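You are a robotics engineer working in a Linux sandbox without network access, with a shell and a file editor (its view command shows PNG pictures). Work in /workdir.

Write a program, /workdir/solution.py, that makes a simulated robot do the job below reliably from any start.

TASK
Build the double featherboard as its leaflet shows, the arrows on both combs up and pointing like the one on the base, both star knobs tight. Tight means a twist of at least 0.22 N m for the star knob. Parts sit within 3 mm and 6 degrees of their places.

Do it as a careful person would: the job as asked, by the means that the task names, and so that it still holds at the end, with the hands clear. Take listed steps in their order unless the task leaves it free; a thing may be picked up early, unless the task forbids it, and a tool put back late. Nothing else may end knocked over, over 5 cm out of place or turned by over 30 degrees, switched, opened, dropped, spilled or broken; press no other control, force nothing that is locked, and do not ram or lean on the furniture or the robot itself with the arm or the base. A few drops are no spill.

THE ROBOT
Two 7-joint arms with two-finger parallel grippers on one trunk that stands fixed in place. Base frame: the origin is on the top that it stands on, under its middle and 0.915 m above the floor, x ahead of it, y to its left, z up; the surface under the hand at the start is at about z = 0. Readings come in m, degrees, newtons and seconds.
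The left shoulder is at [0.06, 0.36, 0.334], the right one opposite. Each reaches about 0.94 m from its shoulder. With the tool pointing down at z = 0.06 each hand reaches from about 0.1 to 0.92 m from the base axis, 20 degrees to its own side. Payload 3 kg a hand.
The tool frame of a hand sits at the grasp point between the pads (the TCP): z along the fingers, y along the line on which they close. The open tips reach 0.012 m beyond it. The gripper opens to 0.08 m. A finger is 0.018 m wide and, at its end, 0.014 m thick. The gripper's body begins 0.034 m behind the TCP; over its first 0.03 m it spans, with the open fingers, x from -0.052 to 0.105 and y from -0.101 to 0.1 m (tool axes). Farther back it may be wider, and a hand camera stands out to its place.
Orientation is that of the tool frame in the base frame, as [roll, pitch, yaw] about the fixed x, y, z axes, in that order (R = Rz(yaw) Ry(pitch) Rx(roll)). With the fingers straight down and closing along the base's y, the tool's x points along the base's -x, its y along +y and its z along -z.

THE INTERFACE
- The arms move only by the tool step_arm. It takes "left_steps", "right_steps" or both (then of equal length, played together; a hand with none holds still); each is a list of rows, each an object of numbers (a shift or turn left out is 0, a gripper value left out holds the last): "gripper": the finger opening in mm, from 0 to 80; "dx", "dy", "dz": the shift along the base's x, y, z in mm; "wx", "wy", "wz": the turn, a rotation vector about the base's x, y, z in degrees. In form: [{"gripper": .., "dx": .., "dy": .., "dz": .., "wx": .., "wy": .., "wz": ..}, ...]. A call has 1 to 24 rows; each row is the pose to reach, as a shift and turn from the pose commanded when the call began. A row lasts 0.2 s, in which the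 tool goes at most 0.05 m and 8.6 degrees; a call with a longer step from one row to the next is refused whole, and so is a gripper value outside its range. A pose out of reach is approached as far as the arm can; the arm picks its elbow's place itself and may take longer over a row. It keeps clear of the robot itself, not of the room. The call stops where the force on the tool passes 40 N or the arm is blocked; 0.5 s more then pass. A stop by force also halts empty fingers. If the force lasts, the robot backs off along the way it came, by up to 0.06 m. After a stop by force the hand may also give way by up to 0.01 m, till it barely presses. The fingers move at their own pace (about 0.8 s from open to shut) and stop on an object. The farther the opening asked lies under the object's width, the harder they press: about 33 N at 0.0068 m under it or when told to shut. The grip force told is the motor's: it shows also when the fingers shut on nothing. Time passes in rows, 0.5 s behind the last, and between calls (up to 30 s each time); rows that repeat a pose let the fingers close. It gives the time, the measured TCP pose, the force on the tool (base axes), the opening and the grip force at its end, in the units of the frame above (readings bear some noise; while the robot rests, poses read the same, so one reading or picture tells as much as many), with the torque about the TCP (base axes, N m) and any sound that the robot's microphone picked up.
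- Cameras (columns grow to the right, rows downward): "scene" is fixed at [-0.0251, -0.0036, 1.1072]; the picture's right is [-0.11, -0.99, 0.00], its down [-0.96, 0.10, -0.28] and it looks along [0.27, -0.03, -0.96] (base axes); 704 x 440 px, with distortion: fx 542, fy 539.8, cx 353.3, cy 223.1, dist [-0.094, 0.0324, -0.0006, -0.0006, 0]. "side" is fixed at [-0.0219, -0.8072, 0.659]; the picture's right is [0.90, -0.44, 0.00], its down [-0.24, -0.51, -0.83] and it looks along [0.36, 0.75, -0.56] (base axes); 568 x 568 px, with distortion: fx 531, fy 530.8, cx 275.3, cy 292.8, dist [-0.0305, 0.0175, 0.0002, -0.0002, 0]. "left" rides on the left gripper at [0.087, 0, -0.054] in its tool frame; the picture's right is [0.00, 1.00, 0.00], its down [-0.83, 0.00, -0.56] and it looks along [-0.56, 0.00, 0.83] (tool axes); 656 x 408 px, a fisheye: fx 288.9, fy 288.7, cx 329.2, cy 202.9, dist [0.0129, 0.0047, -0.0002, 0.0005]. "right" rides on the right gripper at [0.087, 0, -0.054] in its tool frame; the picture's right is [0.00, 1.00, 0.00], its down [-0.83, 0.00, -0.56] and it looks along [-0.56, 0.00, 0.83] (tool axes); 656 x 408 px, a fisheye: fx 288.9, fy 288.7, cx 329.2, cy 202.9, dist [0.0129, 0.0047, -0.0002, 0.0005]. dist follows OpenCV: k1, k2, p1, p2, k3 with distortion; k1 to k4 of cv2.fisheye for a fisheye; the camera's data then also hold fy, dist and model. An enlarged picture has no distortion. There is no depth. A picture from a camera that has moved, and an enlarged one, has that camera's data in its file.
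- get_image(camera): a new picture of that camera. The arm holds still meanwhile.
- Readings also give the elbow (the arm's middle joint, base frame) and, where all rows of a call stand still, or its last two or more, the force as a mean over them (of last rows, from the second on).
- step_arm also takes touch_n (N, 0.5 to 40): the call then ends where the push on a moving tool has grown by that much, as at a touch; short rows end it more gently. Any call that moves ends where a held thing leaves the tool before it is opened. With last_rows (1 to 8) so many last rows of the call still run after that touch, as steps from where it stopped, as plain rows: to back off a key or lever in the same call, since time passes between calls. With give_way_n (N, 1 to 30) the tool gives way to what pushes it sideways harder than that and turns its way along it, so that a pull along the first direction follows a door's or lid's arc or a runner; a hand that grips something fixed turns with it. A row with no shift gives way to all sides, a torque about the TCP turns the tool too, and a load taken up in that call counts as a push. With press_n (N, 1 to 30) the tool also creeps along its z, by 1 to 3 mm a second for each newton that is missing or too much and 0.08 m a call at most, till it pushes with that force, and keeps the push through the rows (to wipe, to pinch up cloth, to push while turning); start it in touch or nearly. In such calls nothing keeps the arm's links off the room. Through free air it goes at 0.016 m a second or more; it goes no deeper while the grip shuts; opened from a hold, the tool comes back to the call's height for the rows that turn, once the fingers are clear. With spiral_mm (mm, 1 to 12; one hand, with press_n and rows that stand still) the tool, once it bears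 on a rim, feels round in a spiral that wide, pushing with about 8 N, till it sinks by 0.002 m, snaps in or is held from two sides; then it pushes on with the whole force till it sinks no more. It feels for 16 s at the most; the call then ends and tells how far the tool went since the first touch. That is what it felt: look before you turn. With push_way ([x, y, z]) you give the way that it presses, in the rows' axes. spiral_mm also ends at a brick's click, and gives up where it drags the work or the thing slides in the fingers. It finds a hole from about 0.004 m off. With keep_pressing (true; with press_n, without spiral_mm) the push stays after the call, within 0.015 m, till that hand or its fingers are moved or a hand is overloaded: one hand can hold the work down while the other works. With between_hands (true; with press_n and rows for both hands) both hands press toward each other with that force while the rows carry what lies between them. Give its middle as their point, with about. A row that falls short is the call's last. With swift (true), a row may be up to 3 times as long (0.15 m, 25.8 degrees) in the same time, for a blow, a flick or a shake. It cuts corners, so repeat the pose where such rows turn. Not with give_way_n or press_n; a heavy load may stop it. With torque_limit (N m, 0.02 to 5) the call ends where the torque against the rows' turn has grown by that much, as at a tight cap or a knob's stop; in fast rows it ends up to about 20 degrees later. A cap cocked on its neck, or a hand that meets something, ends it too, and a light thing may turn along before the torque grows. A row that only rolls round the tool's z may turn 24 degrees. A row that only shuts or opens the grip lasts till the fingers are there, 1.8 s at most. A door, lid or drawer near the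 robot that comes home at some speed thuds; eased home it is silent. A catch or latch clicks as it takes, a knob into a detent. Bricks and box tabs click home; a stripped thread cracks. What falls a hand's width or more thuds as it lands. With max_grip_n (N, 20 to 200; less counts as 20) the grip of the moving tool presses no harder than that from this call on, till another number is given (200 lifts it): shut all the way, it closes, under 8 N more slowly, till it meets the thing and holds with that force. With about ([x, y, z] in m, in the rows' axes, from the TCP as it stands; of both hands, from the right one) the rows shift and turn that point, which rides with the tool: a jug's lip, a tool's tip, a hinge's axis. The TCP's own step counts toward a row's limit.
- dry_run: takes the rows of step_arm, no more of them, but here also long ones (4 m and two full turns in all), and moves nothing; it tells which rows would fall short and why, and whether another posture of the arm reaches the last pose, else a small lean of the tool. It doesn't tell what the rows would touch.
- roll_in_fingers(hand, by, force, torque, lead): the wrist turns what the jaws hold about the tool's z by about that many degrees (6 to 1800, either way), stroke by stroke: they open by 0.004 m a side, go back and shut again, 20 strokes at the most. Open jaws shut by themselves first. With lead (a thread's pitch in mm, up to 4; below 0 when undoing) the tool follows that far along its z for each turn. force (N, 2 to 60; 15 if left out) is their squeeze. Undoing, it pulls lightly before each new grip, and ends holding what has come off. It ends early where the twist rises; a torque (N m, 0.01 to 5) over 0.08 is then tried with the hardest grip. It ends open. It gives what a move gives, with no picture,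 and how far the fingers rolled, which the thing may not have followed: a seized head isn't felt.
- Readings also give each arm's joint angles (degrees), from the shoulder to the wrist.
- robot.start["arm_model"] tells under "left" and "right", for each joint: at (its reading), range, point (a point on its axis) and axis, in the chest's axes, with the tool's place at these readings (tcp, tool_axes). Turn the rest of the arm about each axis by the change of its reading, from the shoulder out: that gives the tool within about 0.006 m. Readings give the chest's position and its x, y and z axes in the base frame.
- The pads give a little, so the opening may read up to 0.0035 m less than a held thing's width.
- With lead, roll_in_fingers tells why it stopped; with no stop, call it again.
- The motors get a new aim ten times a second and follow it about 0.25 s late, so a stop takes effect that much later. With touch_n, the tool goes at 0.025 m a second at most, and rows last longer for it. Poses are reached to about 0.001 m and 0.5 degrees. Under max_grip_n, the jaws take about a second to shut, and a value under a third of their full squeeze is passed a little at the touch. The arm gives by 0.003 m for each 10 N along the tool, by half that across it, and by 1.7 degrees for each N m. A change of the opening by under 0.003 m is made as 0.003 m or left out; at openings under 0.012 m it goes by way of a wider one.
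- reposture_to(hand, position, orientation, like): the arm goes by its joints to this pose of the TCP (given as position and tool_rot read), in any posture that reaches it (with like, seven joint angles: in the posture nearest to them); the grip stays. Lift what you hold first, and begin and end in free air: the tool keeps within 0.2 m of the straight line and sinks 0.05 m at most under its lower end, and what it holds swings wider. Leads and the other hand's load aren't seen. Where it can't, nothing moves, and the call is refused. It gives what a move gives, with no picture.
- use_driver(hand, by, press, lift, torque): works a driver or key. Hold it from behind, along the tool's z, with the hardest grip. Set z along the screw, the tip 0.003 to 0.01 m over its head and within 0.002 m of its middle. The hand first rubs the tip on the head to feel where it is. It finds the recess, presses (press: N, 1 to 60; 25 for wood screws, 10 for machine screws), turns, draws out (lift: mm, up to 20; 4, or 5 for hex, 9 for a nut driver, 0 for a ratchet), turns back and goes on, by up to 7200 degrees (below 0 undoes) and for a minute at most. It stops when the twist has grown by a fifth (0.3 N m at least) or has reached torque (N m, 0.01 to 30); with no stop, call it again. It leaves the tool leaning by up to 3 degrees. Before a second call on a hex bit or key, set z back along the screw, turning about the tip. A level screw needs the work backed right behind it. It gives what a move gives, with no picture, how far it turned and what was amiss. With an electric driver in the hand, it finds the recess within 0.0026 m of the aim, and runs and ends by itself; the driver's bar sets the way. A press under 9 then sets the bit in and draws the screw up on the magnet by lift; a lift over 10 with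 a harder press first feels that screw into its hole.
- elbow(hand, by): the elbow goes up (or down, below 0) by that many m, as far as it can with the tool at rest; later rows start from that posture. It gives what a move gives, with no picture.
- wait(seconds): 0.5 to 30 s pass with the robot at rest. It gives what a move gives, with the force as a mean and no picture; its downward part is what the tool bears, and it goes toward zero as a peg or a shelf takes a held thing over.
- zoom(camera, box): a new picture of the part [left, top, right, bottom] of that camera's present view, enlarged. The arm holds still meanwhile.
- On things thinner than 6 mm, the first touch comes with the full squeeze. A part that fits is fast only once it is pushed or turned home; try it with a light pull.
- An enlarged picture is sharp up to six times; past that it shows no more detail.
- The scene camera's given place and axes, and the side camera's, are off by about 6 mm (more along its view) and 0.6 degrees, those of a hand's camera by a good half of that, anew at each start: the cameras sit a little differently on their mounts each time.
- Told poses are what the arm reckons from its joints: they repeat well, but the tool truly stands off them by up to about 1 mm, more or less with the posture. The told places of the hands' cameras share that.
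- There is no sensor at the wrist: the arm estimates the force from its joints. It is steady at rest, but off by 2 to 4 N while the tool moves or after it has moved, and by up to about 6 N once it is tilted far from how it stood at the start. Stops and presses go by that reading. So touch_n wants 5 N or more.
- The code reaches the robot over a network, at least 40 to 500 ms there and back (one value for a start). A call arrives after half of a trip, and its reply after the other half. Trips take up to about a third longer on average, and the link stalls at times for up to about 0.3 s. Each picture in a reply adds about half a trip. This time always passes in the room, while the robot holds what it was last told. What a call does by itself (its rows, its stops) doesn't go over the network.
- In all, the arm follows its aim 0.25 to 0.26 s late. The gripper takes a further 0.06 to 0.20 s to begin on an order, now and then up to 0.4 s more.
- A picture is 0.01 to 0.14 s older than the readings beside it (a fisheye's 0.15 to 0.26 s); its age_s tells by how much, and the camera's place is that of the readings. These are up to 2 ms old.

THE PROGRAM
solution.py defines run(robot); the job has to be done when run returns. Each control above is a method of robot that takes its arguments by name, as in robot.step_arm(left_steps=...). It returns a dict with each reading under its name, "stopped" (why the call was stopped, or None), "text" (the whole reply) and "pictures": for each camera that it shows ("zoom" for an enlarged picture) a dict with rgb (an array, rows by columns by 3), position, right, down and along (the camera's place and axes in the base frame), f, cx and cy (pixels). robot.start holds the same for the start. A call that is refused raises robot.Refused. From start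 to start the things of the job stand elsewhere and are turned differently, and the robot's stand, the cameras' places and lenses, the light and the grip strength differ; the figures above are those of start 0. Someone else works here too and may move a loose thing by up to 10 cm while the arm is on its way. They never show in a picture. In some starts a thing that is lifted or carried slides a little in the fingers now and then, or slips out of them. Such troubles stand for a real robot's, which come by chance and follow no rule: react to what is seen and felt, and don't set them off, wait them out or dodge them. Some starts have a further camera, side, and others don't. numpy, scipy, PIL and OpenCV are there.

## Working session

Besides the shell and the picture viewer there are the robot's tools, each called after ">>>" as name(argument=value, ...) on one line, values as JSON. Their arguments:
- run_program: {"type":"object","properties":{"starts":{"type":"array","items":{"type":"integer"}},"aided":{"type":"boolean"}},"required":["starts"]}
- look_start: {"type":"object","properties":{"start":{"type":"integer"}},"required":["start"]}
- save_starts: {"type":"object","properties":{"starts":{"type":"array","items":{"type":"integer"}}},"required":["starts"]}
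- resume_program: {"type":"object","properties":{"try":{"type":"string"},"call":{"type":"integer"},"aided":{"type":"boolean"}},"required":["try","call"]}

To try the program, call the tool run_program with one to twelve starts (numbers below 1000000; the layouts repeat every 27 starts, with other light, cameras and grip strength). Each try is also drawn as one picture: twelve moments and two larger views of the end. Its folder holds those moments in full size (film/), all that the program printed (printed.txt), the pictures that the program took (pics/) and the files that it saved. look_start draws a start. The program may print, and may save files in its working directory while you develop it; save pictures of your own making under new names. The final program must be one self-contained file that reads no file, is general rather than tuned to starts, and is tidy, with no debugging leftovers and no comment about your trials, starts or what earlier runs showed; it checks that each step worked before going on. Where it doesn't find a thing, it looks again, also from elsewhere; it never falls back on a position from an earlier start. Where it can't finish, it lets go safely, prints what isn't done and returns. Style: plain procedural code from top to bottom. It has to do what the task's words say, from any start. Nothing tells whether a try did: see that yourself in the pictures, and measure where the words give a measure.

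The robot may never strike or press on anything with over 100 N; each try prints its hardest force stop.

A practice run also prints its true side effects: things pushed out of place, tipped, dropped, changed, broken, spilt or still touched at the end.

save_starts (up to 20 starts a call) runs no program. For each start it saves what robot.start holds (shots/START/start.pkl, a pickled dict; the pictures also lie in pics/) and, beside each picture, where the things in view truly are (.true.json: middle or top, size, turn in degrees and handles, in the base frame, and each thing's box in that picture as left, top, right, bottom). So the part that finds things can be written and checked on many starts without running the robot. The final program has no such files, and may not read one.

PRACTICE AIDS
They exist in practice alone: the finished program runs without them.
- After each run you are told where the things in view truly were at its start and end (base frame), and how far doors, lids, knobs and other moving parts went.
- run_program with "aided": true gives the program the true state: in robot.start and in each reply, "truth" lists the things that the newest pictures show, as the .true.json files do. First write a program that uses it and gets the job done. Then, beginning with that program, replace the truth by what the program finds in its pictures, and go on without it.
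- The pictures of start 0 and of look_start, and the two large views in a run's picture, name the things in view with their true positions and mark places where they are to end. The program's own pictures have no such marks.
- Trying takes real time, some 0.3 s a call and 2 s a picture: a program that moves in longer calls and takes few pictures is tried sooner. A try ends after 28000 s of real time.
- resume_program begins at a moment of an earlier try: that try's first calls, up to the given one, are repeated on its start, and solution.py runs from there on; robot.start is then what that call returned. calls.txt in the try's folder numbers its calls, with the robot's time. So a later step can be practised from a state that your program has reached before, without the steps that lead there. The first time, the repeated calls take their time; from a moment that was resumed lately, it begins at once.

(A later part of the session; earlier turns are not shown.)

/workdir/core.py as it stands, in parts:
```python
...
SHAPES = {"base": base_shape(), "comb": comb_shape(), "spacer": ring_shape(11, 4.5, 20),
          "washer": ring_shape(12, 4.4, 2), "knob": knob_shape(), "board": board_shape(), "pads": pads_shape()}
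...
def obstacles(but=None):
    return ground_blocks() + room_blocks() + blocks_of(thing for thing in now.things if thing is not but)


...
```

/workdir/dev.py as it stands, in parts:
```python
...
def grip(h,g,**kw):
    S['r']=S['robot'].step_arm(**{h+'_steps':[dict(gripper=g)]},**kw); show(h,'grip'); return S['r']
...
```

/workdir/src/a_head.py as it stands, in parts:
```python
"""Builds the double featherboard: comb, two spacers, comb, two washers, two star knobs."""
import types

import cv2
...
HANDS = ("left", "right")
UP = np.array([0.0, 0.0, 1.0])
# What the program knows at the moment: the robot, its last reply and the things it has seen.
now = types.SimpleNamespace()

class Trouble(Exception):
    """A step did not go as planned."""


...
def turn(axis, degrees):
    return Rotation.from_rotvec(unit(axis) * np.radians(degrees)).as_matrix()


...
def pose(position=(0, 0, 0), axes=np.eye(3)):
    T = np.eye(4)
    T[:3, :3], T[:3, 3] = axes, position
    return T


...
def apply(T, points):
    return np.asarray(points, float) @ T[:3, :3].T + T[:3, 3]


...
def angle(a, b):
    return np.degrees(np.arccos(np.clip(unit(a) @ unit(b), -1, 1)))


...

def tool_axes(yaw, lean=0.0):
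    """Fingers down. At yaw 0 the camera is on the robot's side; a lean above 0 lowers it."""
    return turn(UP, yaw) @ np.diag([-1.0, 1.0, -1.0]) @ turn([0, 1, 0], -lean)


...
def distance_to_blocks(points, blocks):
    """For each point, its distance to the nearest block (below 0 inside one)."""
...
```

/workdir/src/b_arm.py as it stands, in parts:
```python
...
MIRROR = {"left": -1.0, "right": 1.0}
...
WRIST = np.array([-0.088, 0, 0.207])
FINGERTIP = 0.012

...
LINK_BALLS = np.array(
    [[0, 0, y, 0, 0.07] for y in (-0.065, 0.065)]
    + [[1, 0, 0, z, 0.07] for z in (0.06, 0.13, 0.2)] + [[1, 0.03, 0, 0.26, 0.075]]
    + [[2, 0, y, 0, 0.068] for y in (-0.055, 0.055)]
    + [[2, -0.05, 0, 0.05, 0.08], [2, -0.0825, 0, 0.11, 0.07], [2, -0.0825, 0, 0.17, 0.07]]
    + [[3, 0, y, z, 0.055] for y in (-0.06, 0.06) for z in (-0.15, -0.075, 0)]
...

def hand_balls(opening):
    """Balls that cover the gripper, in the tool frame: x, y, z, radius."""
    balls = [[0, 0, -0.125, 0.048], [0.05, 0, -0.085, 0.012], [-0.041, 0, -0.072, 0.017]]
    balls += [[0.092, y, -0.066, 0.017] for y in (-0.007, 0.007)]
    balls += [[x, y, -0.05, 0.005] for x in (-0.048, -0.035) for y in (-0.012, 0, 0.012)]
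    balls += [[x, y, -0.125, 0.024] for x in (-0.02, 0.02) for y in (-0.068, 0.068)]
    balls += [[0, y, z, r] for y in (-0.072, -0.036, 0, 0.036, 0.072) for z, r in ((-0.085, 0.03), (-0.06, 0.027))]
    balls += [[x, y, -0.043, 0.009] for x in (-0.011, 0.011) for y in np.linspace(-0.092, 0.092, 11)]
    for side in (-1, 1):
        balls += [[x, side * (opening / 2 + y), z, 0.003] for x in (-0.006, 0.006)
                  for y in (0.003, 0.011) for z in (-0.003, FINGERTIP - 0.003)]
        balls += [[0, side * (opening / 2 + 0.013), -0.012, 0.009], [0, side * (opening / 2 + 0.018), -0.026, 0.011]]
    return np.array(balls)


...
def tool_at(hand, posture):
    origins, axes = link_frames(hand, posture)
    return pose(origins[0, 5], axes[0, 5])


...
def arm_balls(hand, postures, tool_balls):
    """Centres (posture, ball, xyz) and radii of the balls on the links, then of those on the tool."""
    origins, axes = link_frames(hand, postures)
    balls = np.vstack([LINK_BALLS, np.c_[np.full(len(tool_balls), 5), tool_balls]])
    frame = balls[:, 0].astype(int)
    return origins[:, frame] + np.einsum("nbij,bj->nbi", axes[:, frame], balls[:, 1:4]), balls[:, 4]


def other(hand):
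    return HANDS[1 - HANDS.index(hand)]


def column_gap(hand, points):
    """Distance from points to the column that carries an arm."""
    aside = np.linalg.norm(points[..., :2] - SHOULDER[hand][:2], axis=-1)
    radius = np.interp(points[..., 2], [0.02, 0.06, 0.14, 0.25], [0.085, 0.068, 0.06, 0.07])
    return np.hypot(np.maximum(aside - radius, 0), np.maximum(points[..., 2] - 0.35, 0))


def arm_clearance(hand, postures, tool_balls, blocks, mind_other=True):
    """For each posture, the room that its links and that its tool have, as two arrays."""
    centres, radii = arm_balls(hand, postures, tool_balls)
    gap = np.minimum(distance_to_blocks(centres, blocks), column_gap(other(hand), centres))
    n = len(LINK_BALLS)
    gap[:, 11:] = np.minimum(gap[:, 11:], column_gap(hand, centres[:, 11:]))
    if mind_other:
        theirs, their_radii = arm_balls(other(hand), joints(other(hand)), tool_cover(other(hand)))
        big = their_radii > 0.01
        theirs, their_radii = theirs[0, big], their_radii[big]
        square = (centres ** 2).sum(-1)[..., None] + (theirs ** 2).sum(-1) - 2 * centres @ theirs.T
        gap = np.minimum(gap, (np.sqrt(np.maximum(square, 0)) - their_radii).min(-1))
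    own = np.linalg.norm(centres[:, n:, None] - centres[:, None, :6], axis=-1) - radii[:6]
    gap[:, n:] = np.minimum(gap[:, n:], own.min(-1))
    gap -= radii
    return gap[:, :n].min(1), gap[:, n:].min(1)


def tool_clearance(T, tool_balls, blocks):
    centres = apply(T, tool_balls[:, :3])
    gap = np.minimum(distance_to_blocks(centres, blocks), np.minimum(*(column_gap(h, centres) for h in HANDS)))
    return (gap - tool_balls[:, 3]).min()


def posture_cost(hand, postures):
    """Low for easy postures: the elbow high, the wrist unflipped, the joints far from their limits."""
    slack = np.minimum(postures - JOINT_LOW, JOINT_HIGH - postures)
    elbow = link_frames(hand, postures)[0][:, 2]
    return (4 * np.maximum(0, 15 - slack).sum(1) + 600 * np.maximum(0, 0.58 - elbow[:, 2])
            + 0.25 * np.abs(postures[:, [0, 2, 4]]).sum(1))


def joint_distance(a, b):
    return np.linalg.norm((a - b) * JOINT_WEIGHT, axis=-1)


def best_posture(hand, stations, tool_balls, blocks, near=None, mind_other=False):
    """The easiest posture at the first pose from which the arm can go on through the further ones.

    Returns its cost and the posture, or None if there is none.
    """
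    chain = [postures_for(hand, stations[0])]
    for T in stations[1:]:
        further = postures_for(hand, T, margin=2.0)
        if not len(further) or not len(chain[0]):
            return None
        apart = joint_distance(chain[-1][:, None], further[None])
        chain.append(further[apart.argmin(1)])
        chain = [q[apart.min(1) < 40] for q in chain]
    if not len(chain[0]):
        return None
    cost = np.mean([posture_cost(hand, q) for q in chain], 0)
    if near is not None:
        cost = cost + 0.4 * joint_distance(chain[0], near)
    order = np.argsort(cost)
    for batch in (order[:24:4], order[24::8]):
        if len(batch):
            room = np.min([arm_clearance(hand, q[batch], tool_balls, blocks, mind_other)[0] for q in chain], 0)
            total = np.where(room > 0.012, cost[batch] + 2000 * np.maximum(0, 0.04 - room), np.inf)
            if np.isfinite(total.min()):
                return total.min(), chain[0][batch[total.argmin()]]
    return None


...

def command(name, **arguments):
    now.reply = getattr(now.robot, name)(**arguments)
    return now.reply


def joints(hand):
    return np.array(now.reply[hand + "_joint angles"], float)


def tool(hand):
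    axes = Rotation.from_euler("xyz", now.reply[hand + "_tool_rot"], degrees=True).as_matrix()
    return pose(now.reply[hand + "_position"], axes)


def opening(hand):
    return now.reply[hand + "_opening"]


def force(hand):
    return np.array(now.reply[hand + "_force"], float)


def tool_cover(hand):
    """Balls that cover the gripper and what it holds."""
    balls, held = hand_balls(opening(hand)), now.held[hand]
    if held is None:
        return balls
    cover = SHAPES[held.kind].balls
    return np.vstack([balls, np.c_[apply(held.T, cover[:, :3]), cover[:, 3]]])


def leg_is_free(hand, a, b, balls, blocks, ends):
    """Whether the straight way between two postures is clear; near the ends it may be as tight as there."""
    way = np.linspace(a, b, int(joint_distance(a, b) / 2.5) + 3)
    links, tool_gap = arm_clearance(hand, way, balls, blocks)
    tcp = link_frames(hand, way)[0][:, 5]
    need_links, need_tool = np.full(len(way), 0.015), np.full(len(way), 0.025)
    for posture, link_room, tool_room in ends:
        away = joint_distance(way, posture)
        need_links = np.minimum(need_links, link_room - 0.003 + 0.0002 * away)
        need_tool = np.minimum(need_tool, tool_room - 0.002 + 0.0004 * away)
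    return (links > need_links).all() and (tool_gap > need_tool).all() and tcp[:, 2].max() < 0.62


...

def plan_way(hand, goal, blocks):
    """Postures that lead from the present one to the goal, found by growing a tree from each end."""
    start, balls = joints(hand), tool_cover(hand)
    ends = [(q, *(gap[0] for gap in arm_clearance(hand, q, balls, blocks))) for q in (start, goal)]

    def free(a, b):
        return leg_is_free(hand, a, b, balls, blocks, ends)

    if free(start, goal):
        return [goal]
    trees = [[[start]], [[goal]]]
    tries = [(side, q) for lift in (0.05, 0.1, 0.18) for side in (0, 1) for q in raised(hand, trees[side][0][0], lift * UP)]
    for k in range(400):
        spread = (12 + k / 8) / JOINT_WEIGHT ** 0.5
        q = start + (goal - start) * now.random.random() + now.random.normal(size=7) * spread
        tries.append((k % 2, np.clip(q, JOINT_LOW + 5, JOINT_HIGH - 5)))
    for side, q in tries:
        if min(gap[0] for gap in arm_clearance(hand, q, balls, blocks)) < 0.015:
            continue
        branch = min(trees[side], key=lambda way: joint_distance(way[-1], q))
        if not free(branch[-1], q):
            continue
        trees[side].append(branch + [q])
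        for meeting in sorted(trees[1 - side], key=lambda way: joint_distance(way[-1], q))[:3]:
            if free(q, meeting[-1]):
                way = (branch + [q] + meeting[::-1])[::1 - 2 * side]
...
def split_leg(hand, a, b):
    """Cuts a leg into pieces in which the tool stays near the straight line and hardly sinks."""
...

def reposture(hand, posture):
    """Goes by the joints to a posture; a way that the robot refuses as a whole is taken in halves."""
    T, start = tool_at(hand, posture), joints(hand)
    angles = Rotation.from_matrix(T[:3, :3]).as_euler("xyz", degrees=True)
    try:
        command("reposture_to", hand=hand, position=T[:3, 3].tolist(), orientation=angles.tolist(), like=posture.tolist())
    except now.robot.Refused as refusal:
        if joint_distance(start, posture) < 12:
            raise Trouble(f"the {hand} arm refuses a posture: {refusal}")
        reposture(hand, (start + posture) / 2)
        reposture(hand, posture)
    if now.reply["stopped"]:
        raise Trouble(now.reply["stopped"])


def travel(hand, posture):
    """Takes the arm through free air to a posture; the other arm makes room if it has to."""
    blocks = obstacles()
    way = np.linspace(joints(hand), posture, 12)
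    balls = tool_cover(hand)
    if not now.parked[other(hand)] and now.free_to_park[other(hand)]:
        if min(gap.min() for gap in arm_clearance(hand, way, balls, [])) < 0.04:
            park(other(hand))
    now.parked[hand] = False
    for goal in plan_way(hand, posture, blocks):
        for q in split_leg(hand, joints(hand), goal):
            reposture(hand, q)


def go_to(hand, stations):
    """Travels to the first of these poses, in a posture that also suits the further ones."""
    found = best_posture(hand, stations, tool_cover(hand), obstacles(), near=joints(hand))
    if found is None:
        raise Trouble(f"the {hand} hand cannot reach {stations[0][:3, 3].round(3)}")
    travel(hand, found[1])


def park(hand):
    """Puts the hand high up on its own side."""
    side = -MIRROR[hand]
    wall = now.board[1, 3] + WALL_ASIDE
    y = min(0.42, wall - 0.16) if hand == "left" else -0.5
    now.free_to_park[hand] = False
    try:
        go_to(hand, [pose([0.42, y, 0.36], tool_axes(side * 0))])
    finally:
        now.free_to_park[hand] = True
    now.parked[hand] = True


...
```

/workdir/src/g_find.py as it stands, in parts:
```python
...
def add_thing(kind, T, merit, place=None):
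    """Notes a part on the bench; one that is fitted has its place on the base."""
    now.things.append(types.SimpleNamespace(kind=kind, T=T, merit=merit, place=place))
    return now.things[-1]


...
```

```bash
cd /workdir; cp -r src src_v0; python3 - <<'E'
import re
p='src/b_arm.py'; s=open(p).read()
a=s.index('def arm_clearance('); b=s.index('def tool_clearance(')
s=s[:a]+'''def ball_gaps(centres, their_centres, their_radii):
    """For each centre, its distance to the nearest of those balls."""
    square = (centres ** 2).sum(-1)[..., None] + (their_centres ** 2).sum(-1) - 2 * centres @ their_centres.T
    return (np.sqrt(np.maximum(square, 0)) - their_radii).min(-1)


def arm_cover(hand, posture):
    """Centres and radii of the balls that cover an arm in that posture, with its hand as it is."""
    centres, radii = arm_balls(hand, posture, tool_cover(hand))
    return centres[0], radii


def arm_clearance(hand, postures, tool_balls, blocks, other_arm=None):
    """For each posture, the room that its links and that its tool have, as two arrays."""
    centres, radii = arm_balls(hand, postures, tool_balls)
    gap = np.minimum(distance_to_blocks(centres, blocks), column_gap(other(hand), centres))
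    n = len(LINK_BALLS)
    gap[:, 11:] = np.minimum(gap[:, 11:], column_gap(hand, centres[:, 11:]))
    if other_arm is not None:
        gap = np.minimum(gap, ball_gaps(centres, *other_arm))
    own = np.linalg.norm(centres[:, n:, None] - centres[:, None, :6], axis=-1) - radii[:6]
    gap[:, n:] = np.minimum(gap[:, n:], own.min(-1))
    gap -= radii
    return gap[:, :n].min(1), gap[:, n:].min(1)


def tool_clearance(poses, tool_balls, blocks):
    """For each pose, the room that the tool has there."""
    centres = np.array([apply(T, tool_balls[:, :3]) for T in poses])
    gap = np.minimum(distance_to_blocks(centres, blocks), np.minimum(*(column_gap(hand, centres) for hand in HANDS)))
    return (gap - tool_balls[:, 3]).min(1)


'''+s[s.index('def posture_cost('):]
s=s.replace("def best_posture(hand, stations, tool_balls, blocks, near=None, mind_other=False):","def best_posture(hand, stations, blocks, near, other_arm=None):")
s=s.replace('''    cost = np.mean([posture_cost(hand, q) for q in chain], 0)
    if near is not None:
        cost = cost + 0.4 * joint_distance(chain[0], near)
''','''    cost = np.mean([posture_cost(hand, q) for q in chain], 0) + 0.4 * joint_distance(chain[0], near)
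''')
s=s.replace('''            room = np.min([arm_clearance(hand, q[batch], tool_balls, blocks, mind_other)[0] for q in chain], 0)
''','''            links, wrist = arm_clearance(hand, np.concatenate([q[batch] for q in chain]), PALM, blocks, other_arm)
            room = np.minimum(links, wrist + 0.01).reshape(len(chain), -1).min(0)
''')
s=s.replace('''

def hand_balls(opening):''','''
PALM = np.array([[0, 0, -0.125, 0.048]])


def hand_balls(opening):''',1).replace(")\n\nPALM",")\nPALM")
a=s.index('def command('); b=s.index('def joints(')
s=s[:a]+'''def command(name, **arguments):
    try:
        now.reply = getattr(now.robot, name)(**arguments)
    except now.robot.Refused as refusal:
        raise Refusal(f"{name} was refused: {refusal}")
    return now.reply["stopped"]


def step(hand, rows, **options):
    """Plays rows with one hand. Returns why they stopped early, or None."""
    return command("step_arm", **{hand + "_steps": rows}, **options)


'''+s[b:]
s=s.replace('''def force(hand):
    return np.array(now.reply[hand + "_force"], float)
''','''def twist(hand):
    return now.reply[hand + "_torque"][2]
''')
s=s.replace("links, tool_gap = arm_clearance(hand, way, balls, blocks)","links, tool_gap = arm_clearance(hand, way, balls, blocks, other_arm)")
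s=s.replace("def leg_is_free(hand, a, b, balls, blocks, ends):","def leg_is_free(hand, a, b, balls, blocks, other_arm, ends):")
s=s.replace('''def plan_way(hand, goal, blocks):''','''def plan_way(hand, goal):''')
s=s.replace('''    start, balls = joints(hand), tool_cover(hand)
    ends = [(q, *(gap[0] for gap in arm_clearance(hand, q, balls, blocks))) for q in (start, goal)]

    def free(a, b):
        return leg_is_free(hand, a, b, balls, blocks, ends)
''','''    start, around = joints(hand), (tool_cover(hand), obstacles(), arm_cover(other(hand), joints(other(hand))))
    ends = [(q, *(gap[0] for gap in arm_clearance(hand, q, *around))) for q in (start, goal)]
    if min(ends[1][1:]) < 0.002:
        raise Trouble(f"the {hand} arm has no room where it is to go")

    def free(a, b):
        return leg_is_free(hand, a, b, *around, ends)
''')
s=s.replace("arm_clearance(hand, q, balls, blocks)) < 0.015","arm_clearance(hand, q, *around)) < 0.015")
a=s.index('def reposture(')
s=s[:a]+'''def reposture(hand, posture):
    """Goes by the joints to a posture; a way that the robot refuses as a whole is taken in halves."""
    T, start = tool_at(hand, posture), joints(hand)
    angles = Rotation.from_matrix(T[:3, :3]).as_euler("xyz", degrees=True)
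    try:
        stopped = command("reposture_to", hand=hand, position=T[:3, 3].tolist(), orientation=angles.tolist(), like=posture.tolist())
    except Refusal:
        if joint_distance(start, posture) < 12:
            raise
        reposture(hand, (start + posture) / 2)
        reposture(hand, posture)
    else:
        if stopped:
            raise Trouble(stopped, hand)


def follow_way(hand, posture):
    if joint_distance(joints(hand), posture) > 1:
        for goal in plan_way(hand, posture):
            for q in split_leg(hand, joints(hand), goal):
                reposture(hand, q)


def gap_to_way(hand, way, other_posture):
    """How near the other arm, in that posture, comes to this one on its way."""
    return np.min(arm_clearance(hand, way, tool_cover(hand), [], arm_cover(other(hand), other_posture)))


def park(hand, others_way=None):
    """Puts the hand high up on its own side, clear of the postures that the other arm is to go through."""
    blocks, side, options = obstacles(), -MIRROR[hand], []
    way = joints(other(hand)) if others_way is None else others_way
    for z, y, x in itertools.product((0.36, 0.5), (0.42, 0.54, 0.66, 0.33), (0.42, 0.33)):
        T = pose([x, side * y, z], tool_axes(side * 60 * (y > 0.6)))
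        found = tool_clearance([T], tool_cover(hand), blocks)[0] > 0.03 and best_posture(hand, [T], blocks, joints(hand))
        if found:
            centres, radii = arm_balls(other(hand), way, tool_cover(other(hand)))
            options.append(((ball_gaps(centres, *arm_cover(hand, found[1])) - radii).min(), found[1]))
            if options[-1][0] > 0.08:
                break
    if not options:
        raise Trouble(f"there is no room to park the {hand} arm")
    follow_way(hand, max(options, key=lambda option: option[0])[1])


def travel(hand, posture):
    """Takes the arm through free air to a posture; the other arm makes room if it holds nothing."""
    way = np.linspace(joints(hand), posture, 12)
    centres, radii = arm_balls(hand, way, tool_cover(hand))
    if not now.held[other(hand)] and (ball_gaps(centres, *arm_cover(other(hand), joints(other(hand)))) - radii).min() < 0.07:
        park(other(hand), way)
    follow_way(hand, posture)


def slide(hand, T, stride=0.02, rest=0, **options):
    """Moves the tool to T on a straight line. Returns why it stopped early, or None."""
    while True:
        here = tool(hand)
        shift = T[:3, 3] - here[:3, 3]
        spin = Rotation.from_matrix(T[:3, :3] @ here[:3, :3].T).as_rotvec(degrees=True)
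        count = int(max(np.linalg.norm(shift) / stride, np.linalg.norm(spin) / 6)) + 1
        shares = [min(1.0, k / count) for k in range(1, count + rest + 1)][:24]
        rows = [dict(zip(("dx", "dy", "dz", "wx", "wy", "wz"), (np.r_[1000 * shift, spin] * s).tolist())) for s in shares]
        stopped = step(hand, rows, **options)
        if stopped or count <= 24:
            return stopped


def glide(hand, T, **options):
    """Moves the tool to T on a straight line on which nothing should stop it."""
    stopped = slide(hand, T, **options)
    if stopped:
        raise Trouble(stopped, hand)


def roll(hand, degrees):
    """Turns a hand that points down about its own axis, anticlockwise as seen from above."""
    count = int(abs(degrees) / 20) + 1
    stopped = step(hand, [{"wz": float(degrees * k / count)} for k in range(1, count + 1)])
    if stopped:
        raise Trouble(stopped, hand)


def set_grip(hand, width):
    if width == 0 or abs(min(width, WIDEST) - opening(hand)) > 0.002:
        step(hand, [{"gripper": 1000 * float(min(width, WIDEST))}])
'''
a=s.index('def gap_to_way('); b=s.index('def park(')
s=s[:a]+'''def arms_gap(hand, way, other_posture):
    """How near an arm that goes through these postures comes to the other one."""
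    centres, radii = arm_balls(hand, way, tool_cover(hand))
    return (ball_gaps(centres, *arm_cover(other(hand), other_posture)) - radii).min()


'''+s[b:]
s=s.replace('''            centres, radii = arm_balls(other(hand), way, tool_cover(other(hand)))
            options.append(((ball_gaps(centres, *arm_cover(hand, found[1])) - radii).min(), found[1]))
''','''            options.append((arms_gap(other(hand), way, found[1]), found[1]))
''')
s=s.replace('''    centres, radii = arm_balls(hand, way, tool_cover(hand))
    if not now.held[other(hand)] and (ball_gaps(centres, *arm_cover(other(hand), joints(other(hand)))) - radii).min() < 0.07:
''','''    if not now.held[other(hand)] and arms_gap(hand, way, joints(other(hand))) < 0.07:
''')
s=s.replace("FINGERTIP = 0.012","FINGERTIP, WIDEST = 0.012, 0.08")
s=s.replace('''    balls, held = hand_balls(opening(hand)), now.held[hand]
    if held is None:
        return balls
    cover = SHAPES[held.kind].balls
    return np.vstack([balls, np.c_[apply(held.T, cover[:, :3]), cover[:, 3]]])
''','''    return cover_with(now.held[hand]) if now.held[hand] else hand_balls(opening(hand))
''')
s=s.replace('''def tool_cover(hand):''','''def cover_with(grip):
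    cover = SHAPES[grip.kind].balls
    return np.vstack([hand_balls(grip.width), np.c_[apply(grip.T, cover[:, :3]), cover[:, 3]]])


def tool_cover(hand):''')
open(p,'w').write(s)

p='src/a_head.py'; s=open(p).read()
s=s.replace("import types\n","import itertools\nfrom types import SimpleNamespace as Record\n").replace("types.SimpleNamespace()","Record()")
s=s.replace('''    """A step did not go as planned."""
''','''    """A step did not go as planned. Its arguments say what happened and, where that is known, to which hand."""


class Refusal(Trouble):
    """The robot did not take a call."""
''')
s=s.replace('''def tool_axes(yaw''','''def turn_between(a, b):
    """By how many degrees two poses are turned against each other."""
    return np.degrees(Rotation.from_matrix(a[:3, :3] @ b[:3, :3].T).magnitude())


def upright(axes):
    """These axes, turned by the shortest way till their z points up."""
    return turn(np.cross(axes[:, 2], UP) + [1e-9, 0, 0], angle(axes[:, 2], UP)) @ axes


def tool_axes(yaw''')
open(p,'w').write(s)
import glob
for p in glob.glob('src/*.py'):
    s=open(p).read().replace("types.SimpleNamespace(","Record("); open(p,'w').write(s)
E
grep -n "step" src/d_see.py src/a_head.py src/g_find.py src/b_arm.py | head -40
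```

```text
src/d_see.py:156:    steps = np.arange(-search - 2, search + 2.1, 0.5)
src/d_see.py:157:    lines = uv[:, None] + steps[None, :, None] * normals[:, None]
src/d_see.py:163:    steps = steps[1:-1]
src/d_see.py:166:    merit = (quality * across ** 0.3 * np.exp(-(steps / search) ** 2))[:, 1:-1] * peak
src/d_see.py:169:    offset = steps[k] + 0.25 * np.clip((after - before) / np.maximum(2 * top - before - after, 1e-6), -1, 1)
src/d_see.py:207:        step = np.linalg.solve(H, b)
src/d_see.py:208:        T = pose(middle) @ nudge(np.r_[frame @ step[:3], frame @ step[3:]]) @ pose(-middle) @ T
src/a_head.py:18:    """A step did not go as planned. Its arguments say what happened and, where that is known, to which hand."""
src/a_head.py:54:def nudge(step):
src/a_head.py:55:    """The pose for a small step: three shifts, then a rotation vector in radians."""
src/a_head.py:56:    return pose(step[:3], Rotation.from_rotvec(step[3:]).as_matrix())
src/g_find.py:66:    return [[turn(UP, yaw) @ turn([0, 1, 0], tilt) @ turn(UP, spin) for tilt, step, spin in ways for yaw in range(0, 360, step)]
src/b_arm.py:71:def postures_for(hand, T, margin=3.0, step=1.5):
src/b_arm.py:74:    q7 = np.radians(np.arange(JOINT_LOW[6], JOINT_HIGH[6], step))
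src/b_arm.py:200:def step(hand, rows, **options):
src/b_arm.py:202:    return command("step_arm", **{hand + "_steps": rows}, **options)
src/b_arm.py:358:        stopped = step(hand, rows, **options)
src/b_arm.py:373:    stopped = step(hand, [{"wz": float(degrees * k / count)} for k in range(1, count + 1)])
src/b_arm.py:380:        step(hand, [{"gripper": 1000 * float(min(width, WIDEST))}])
```

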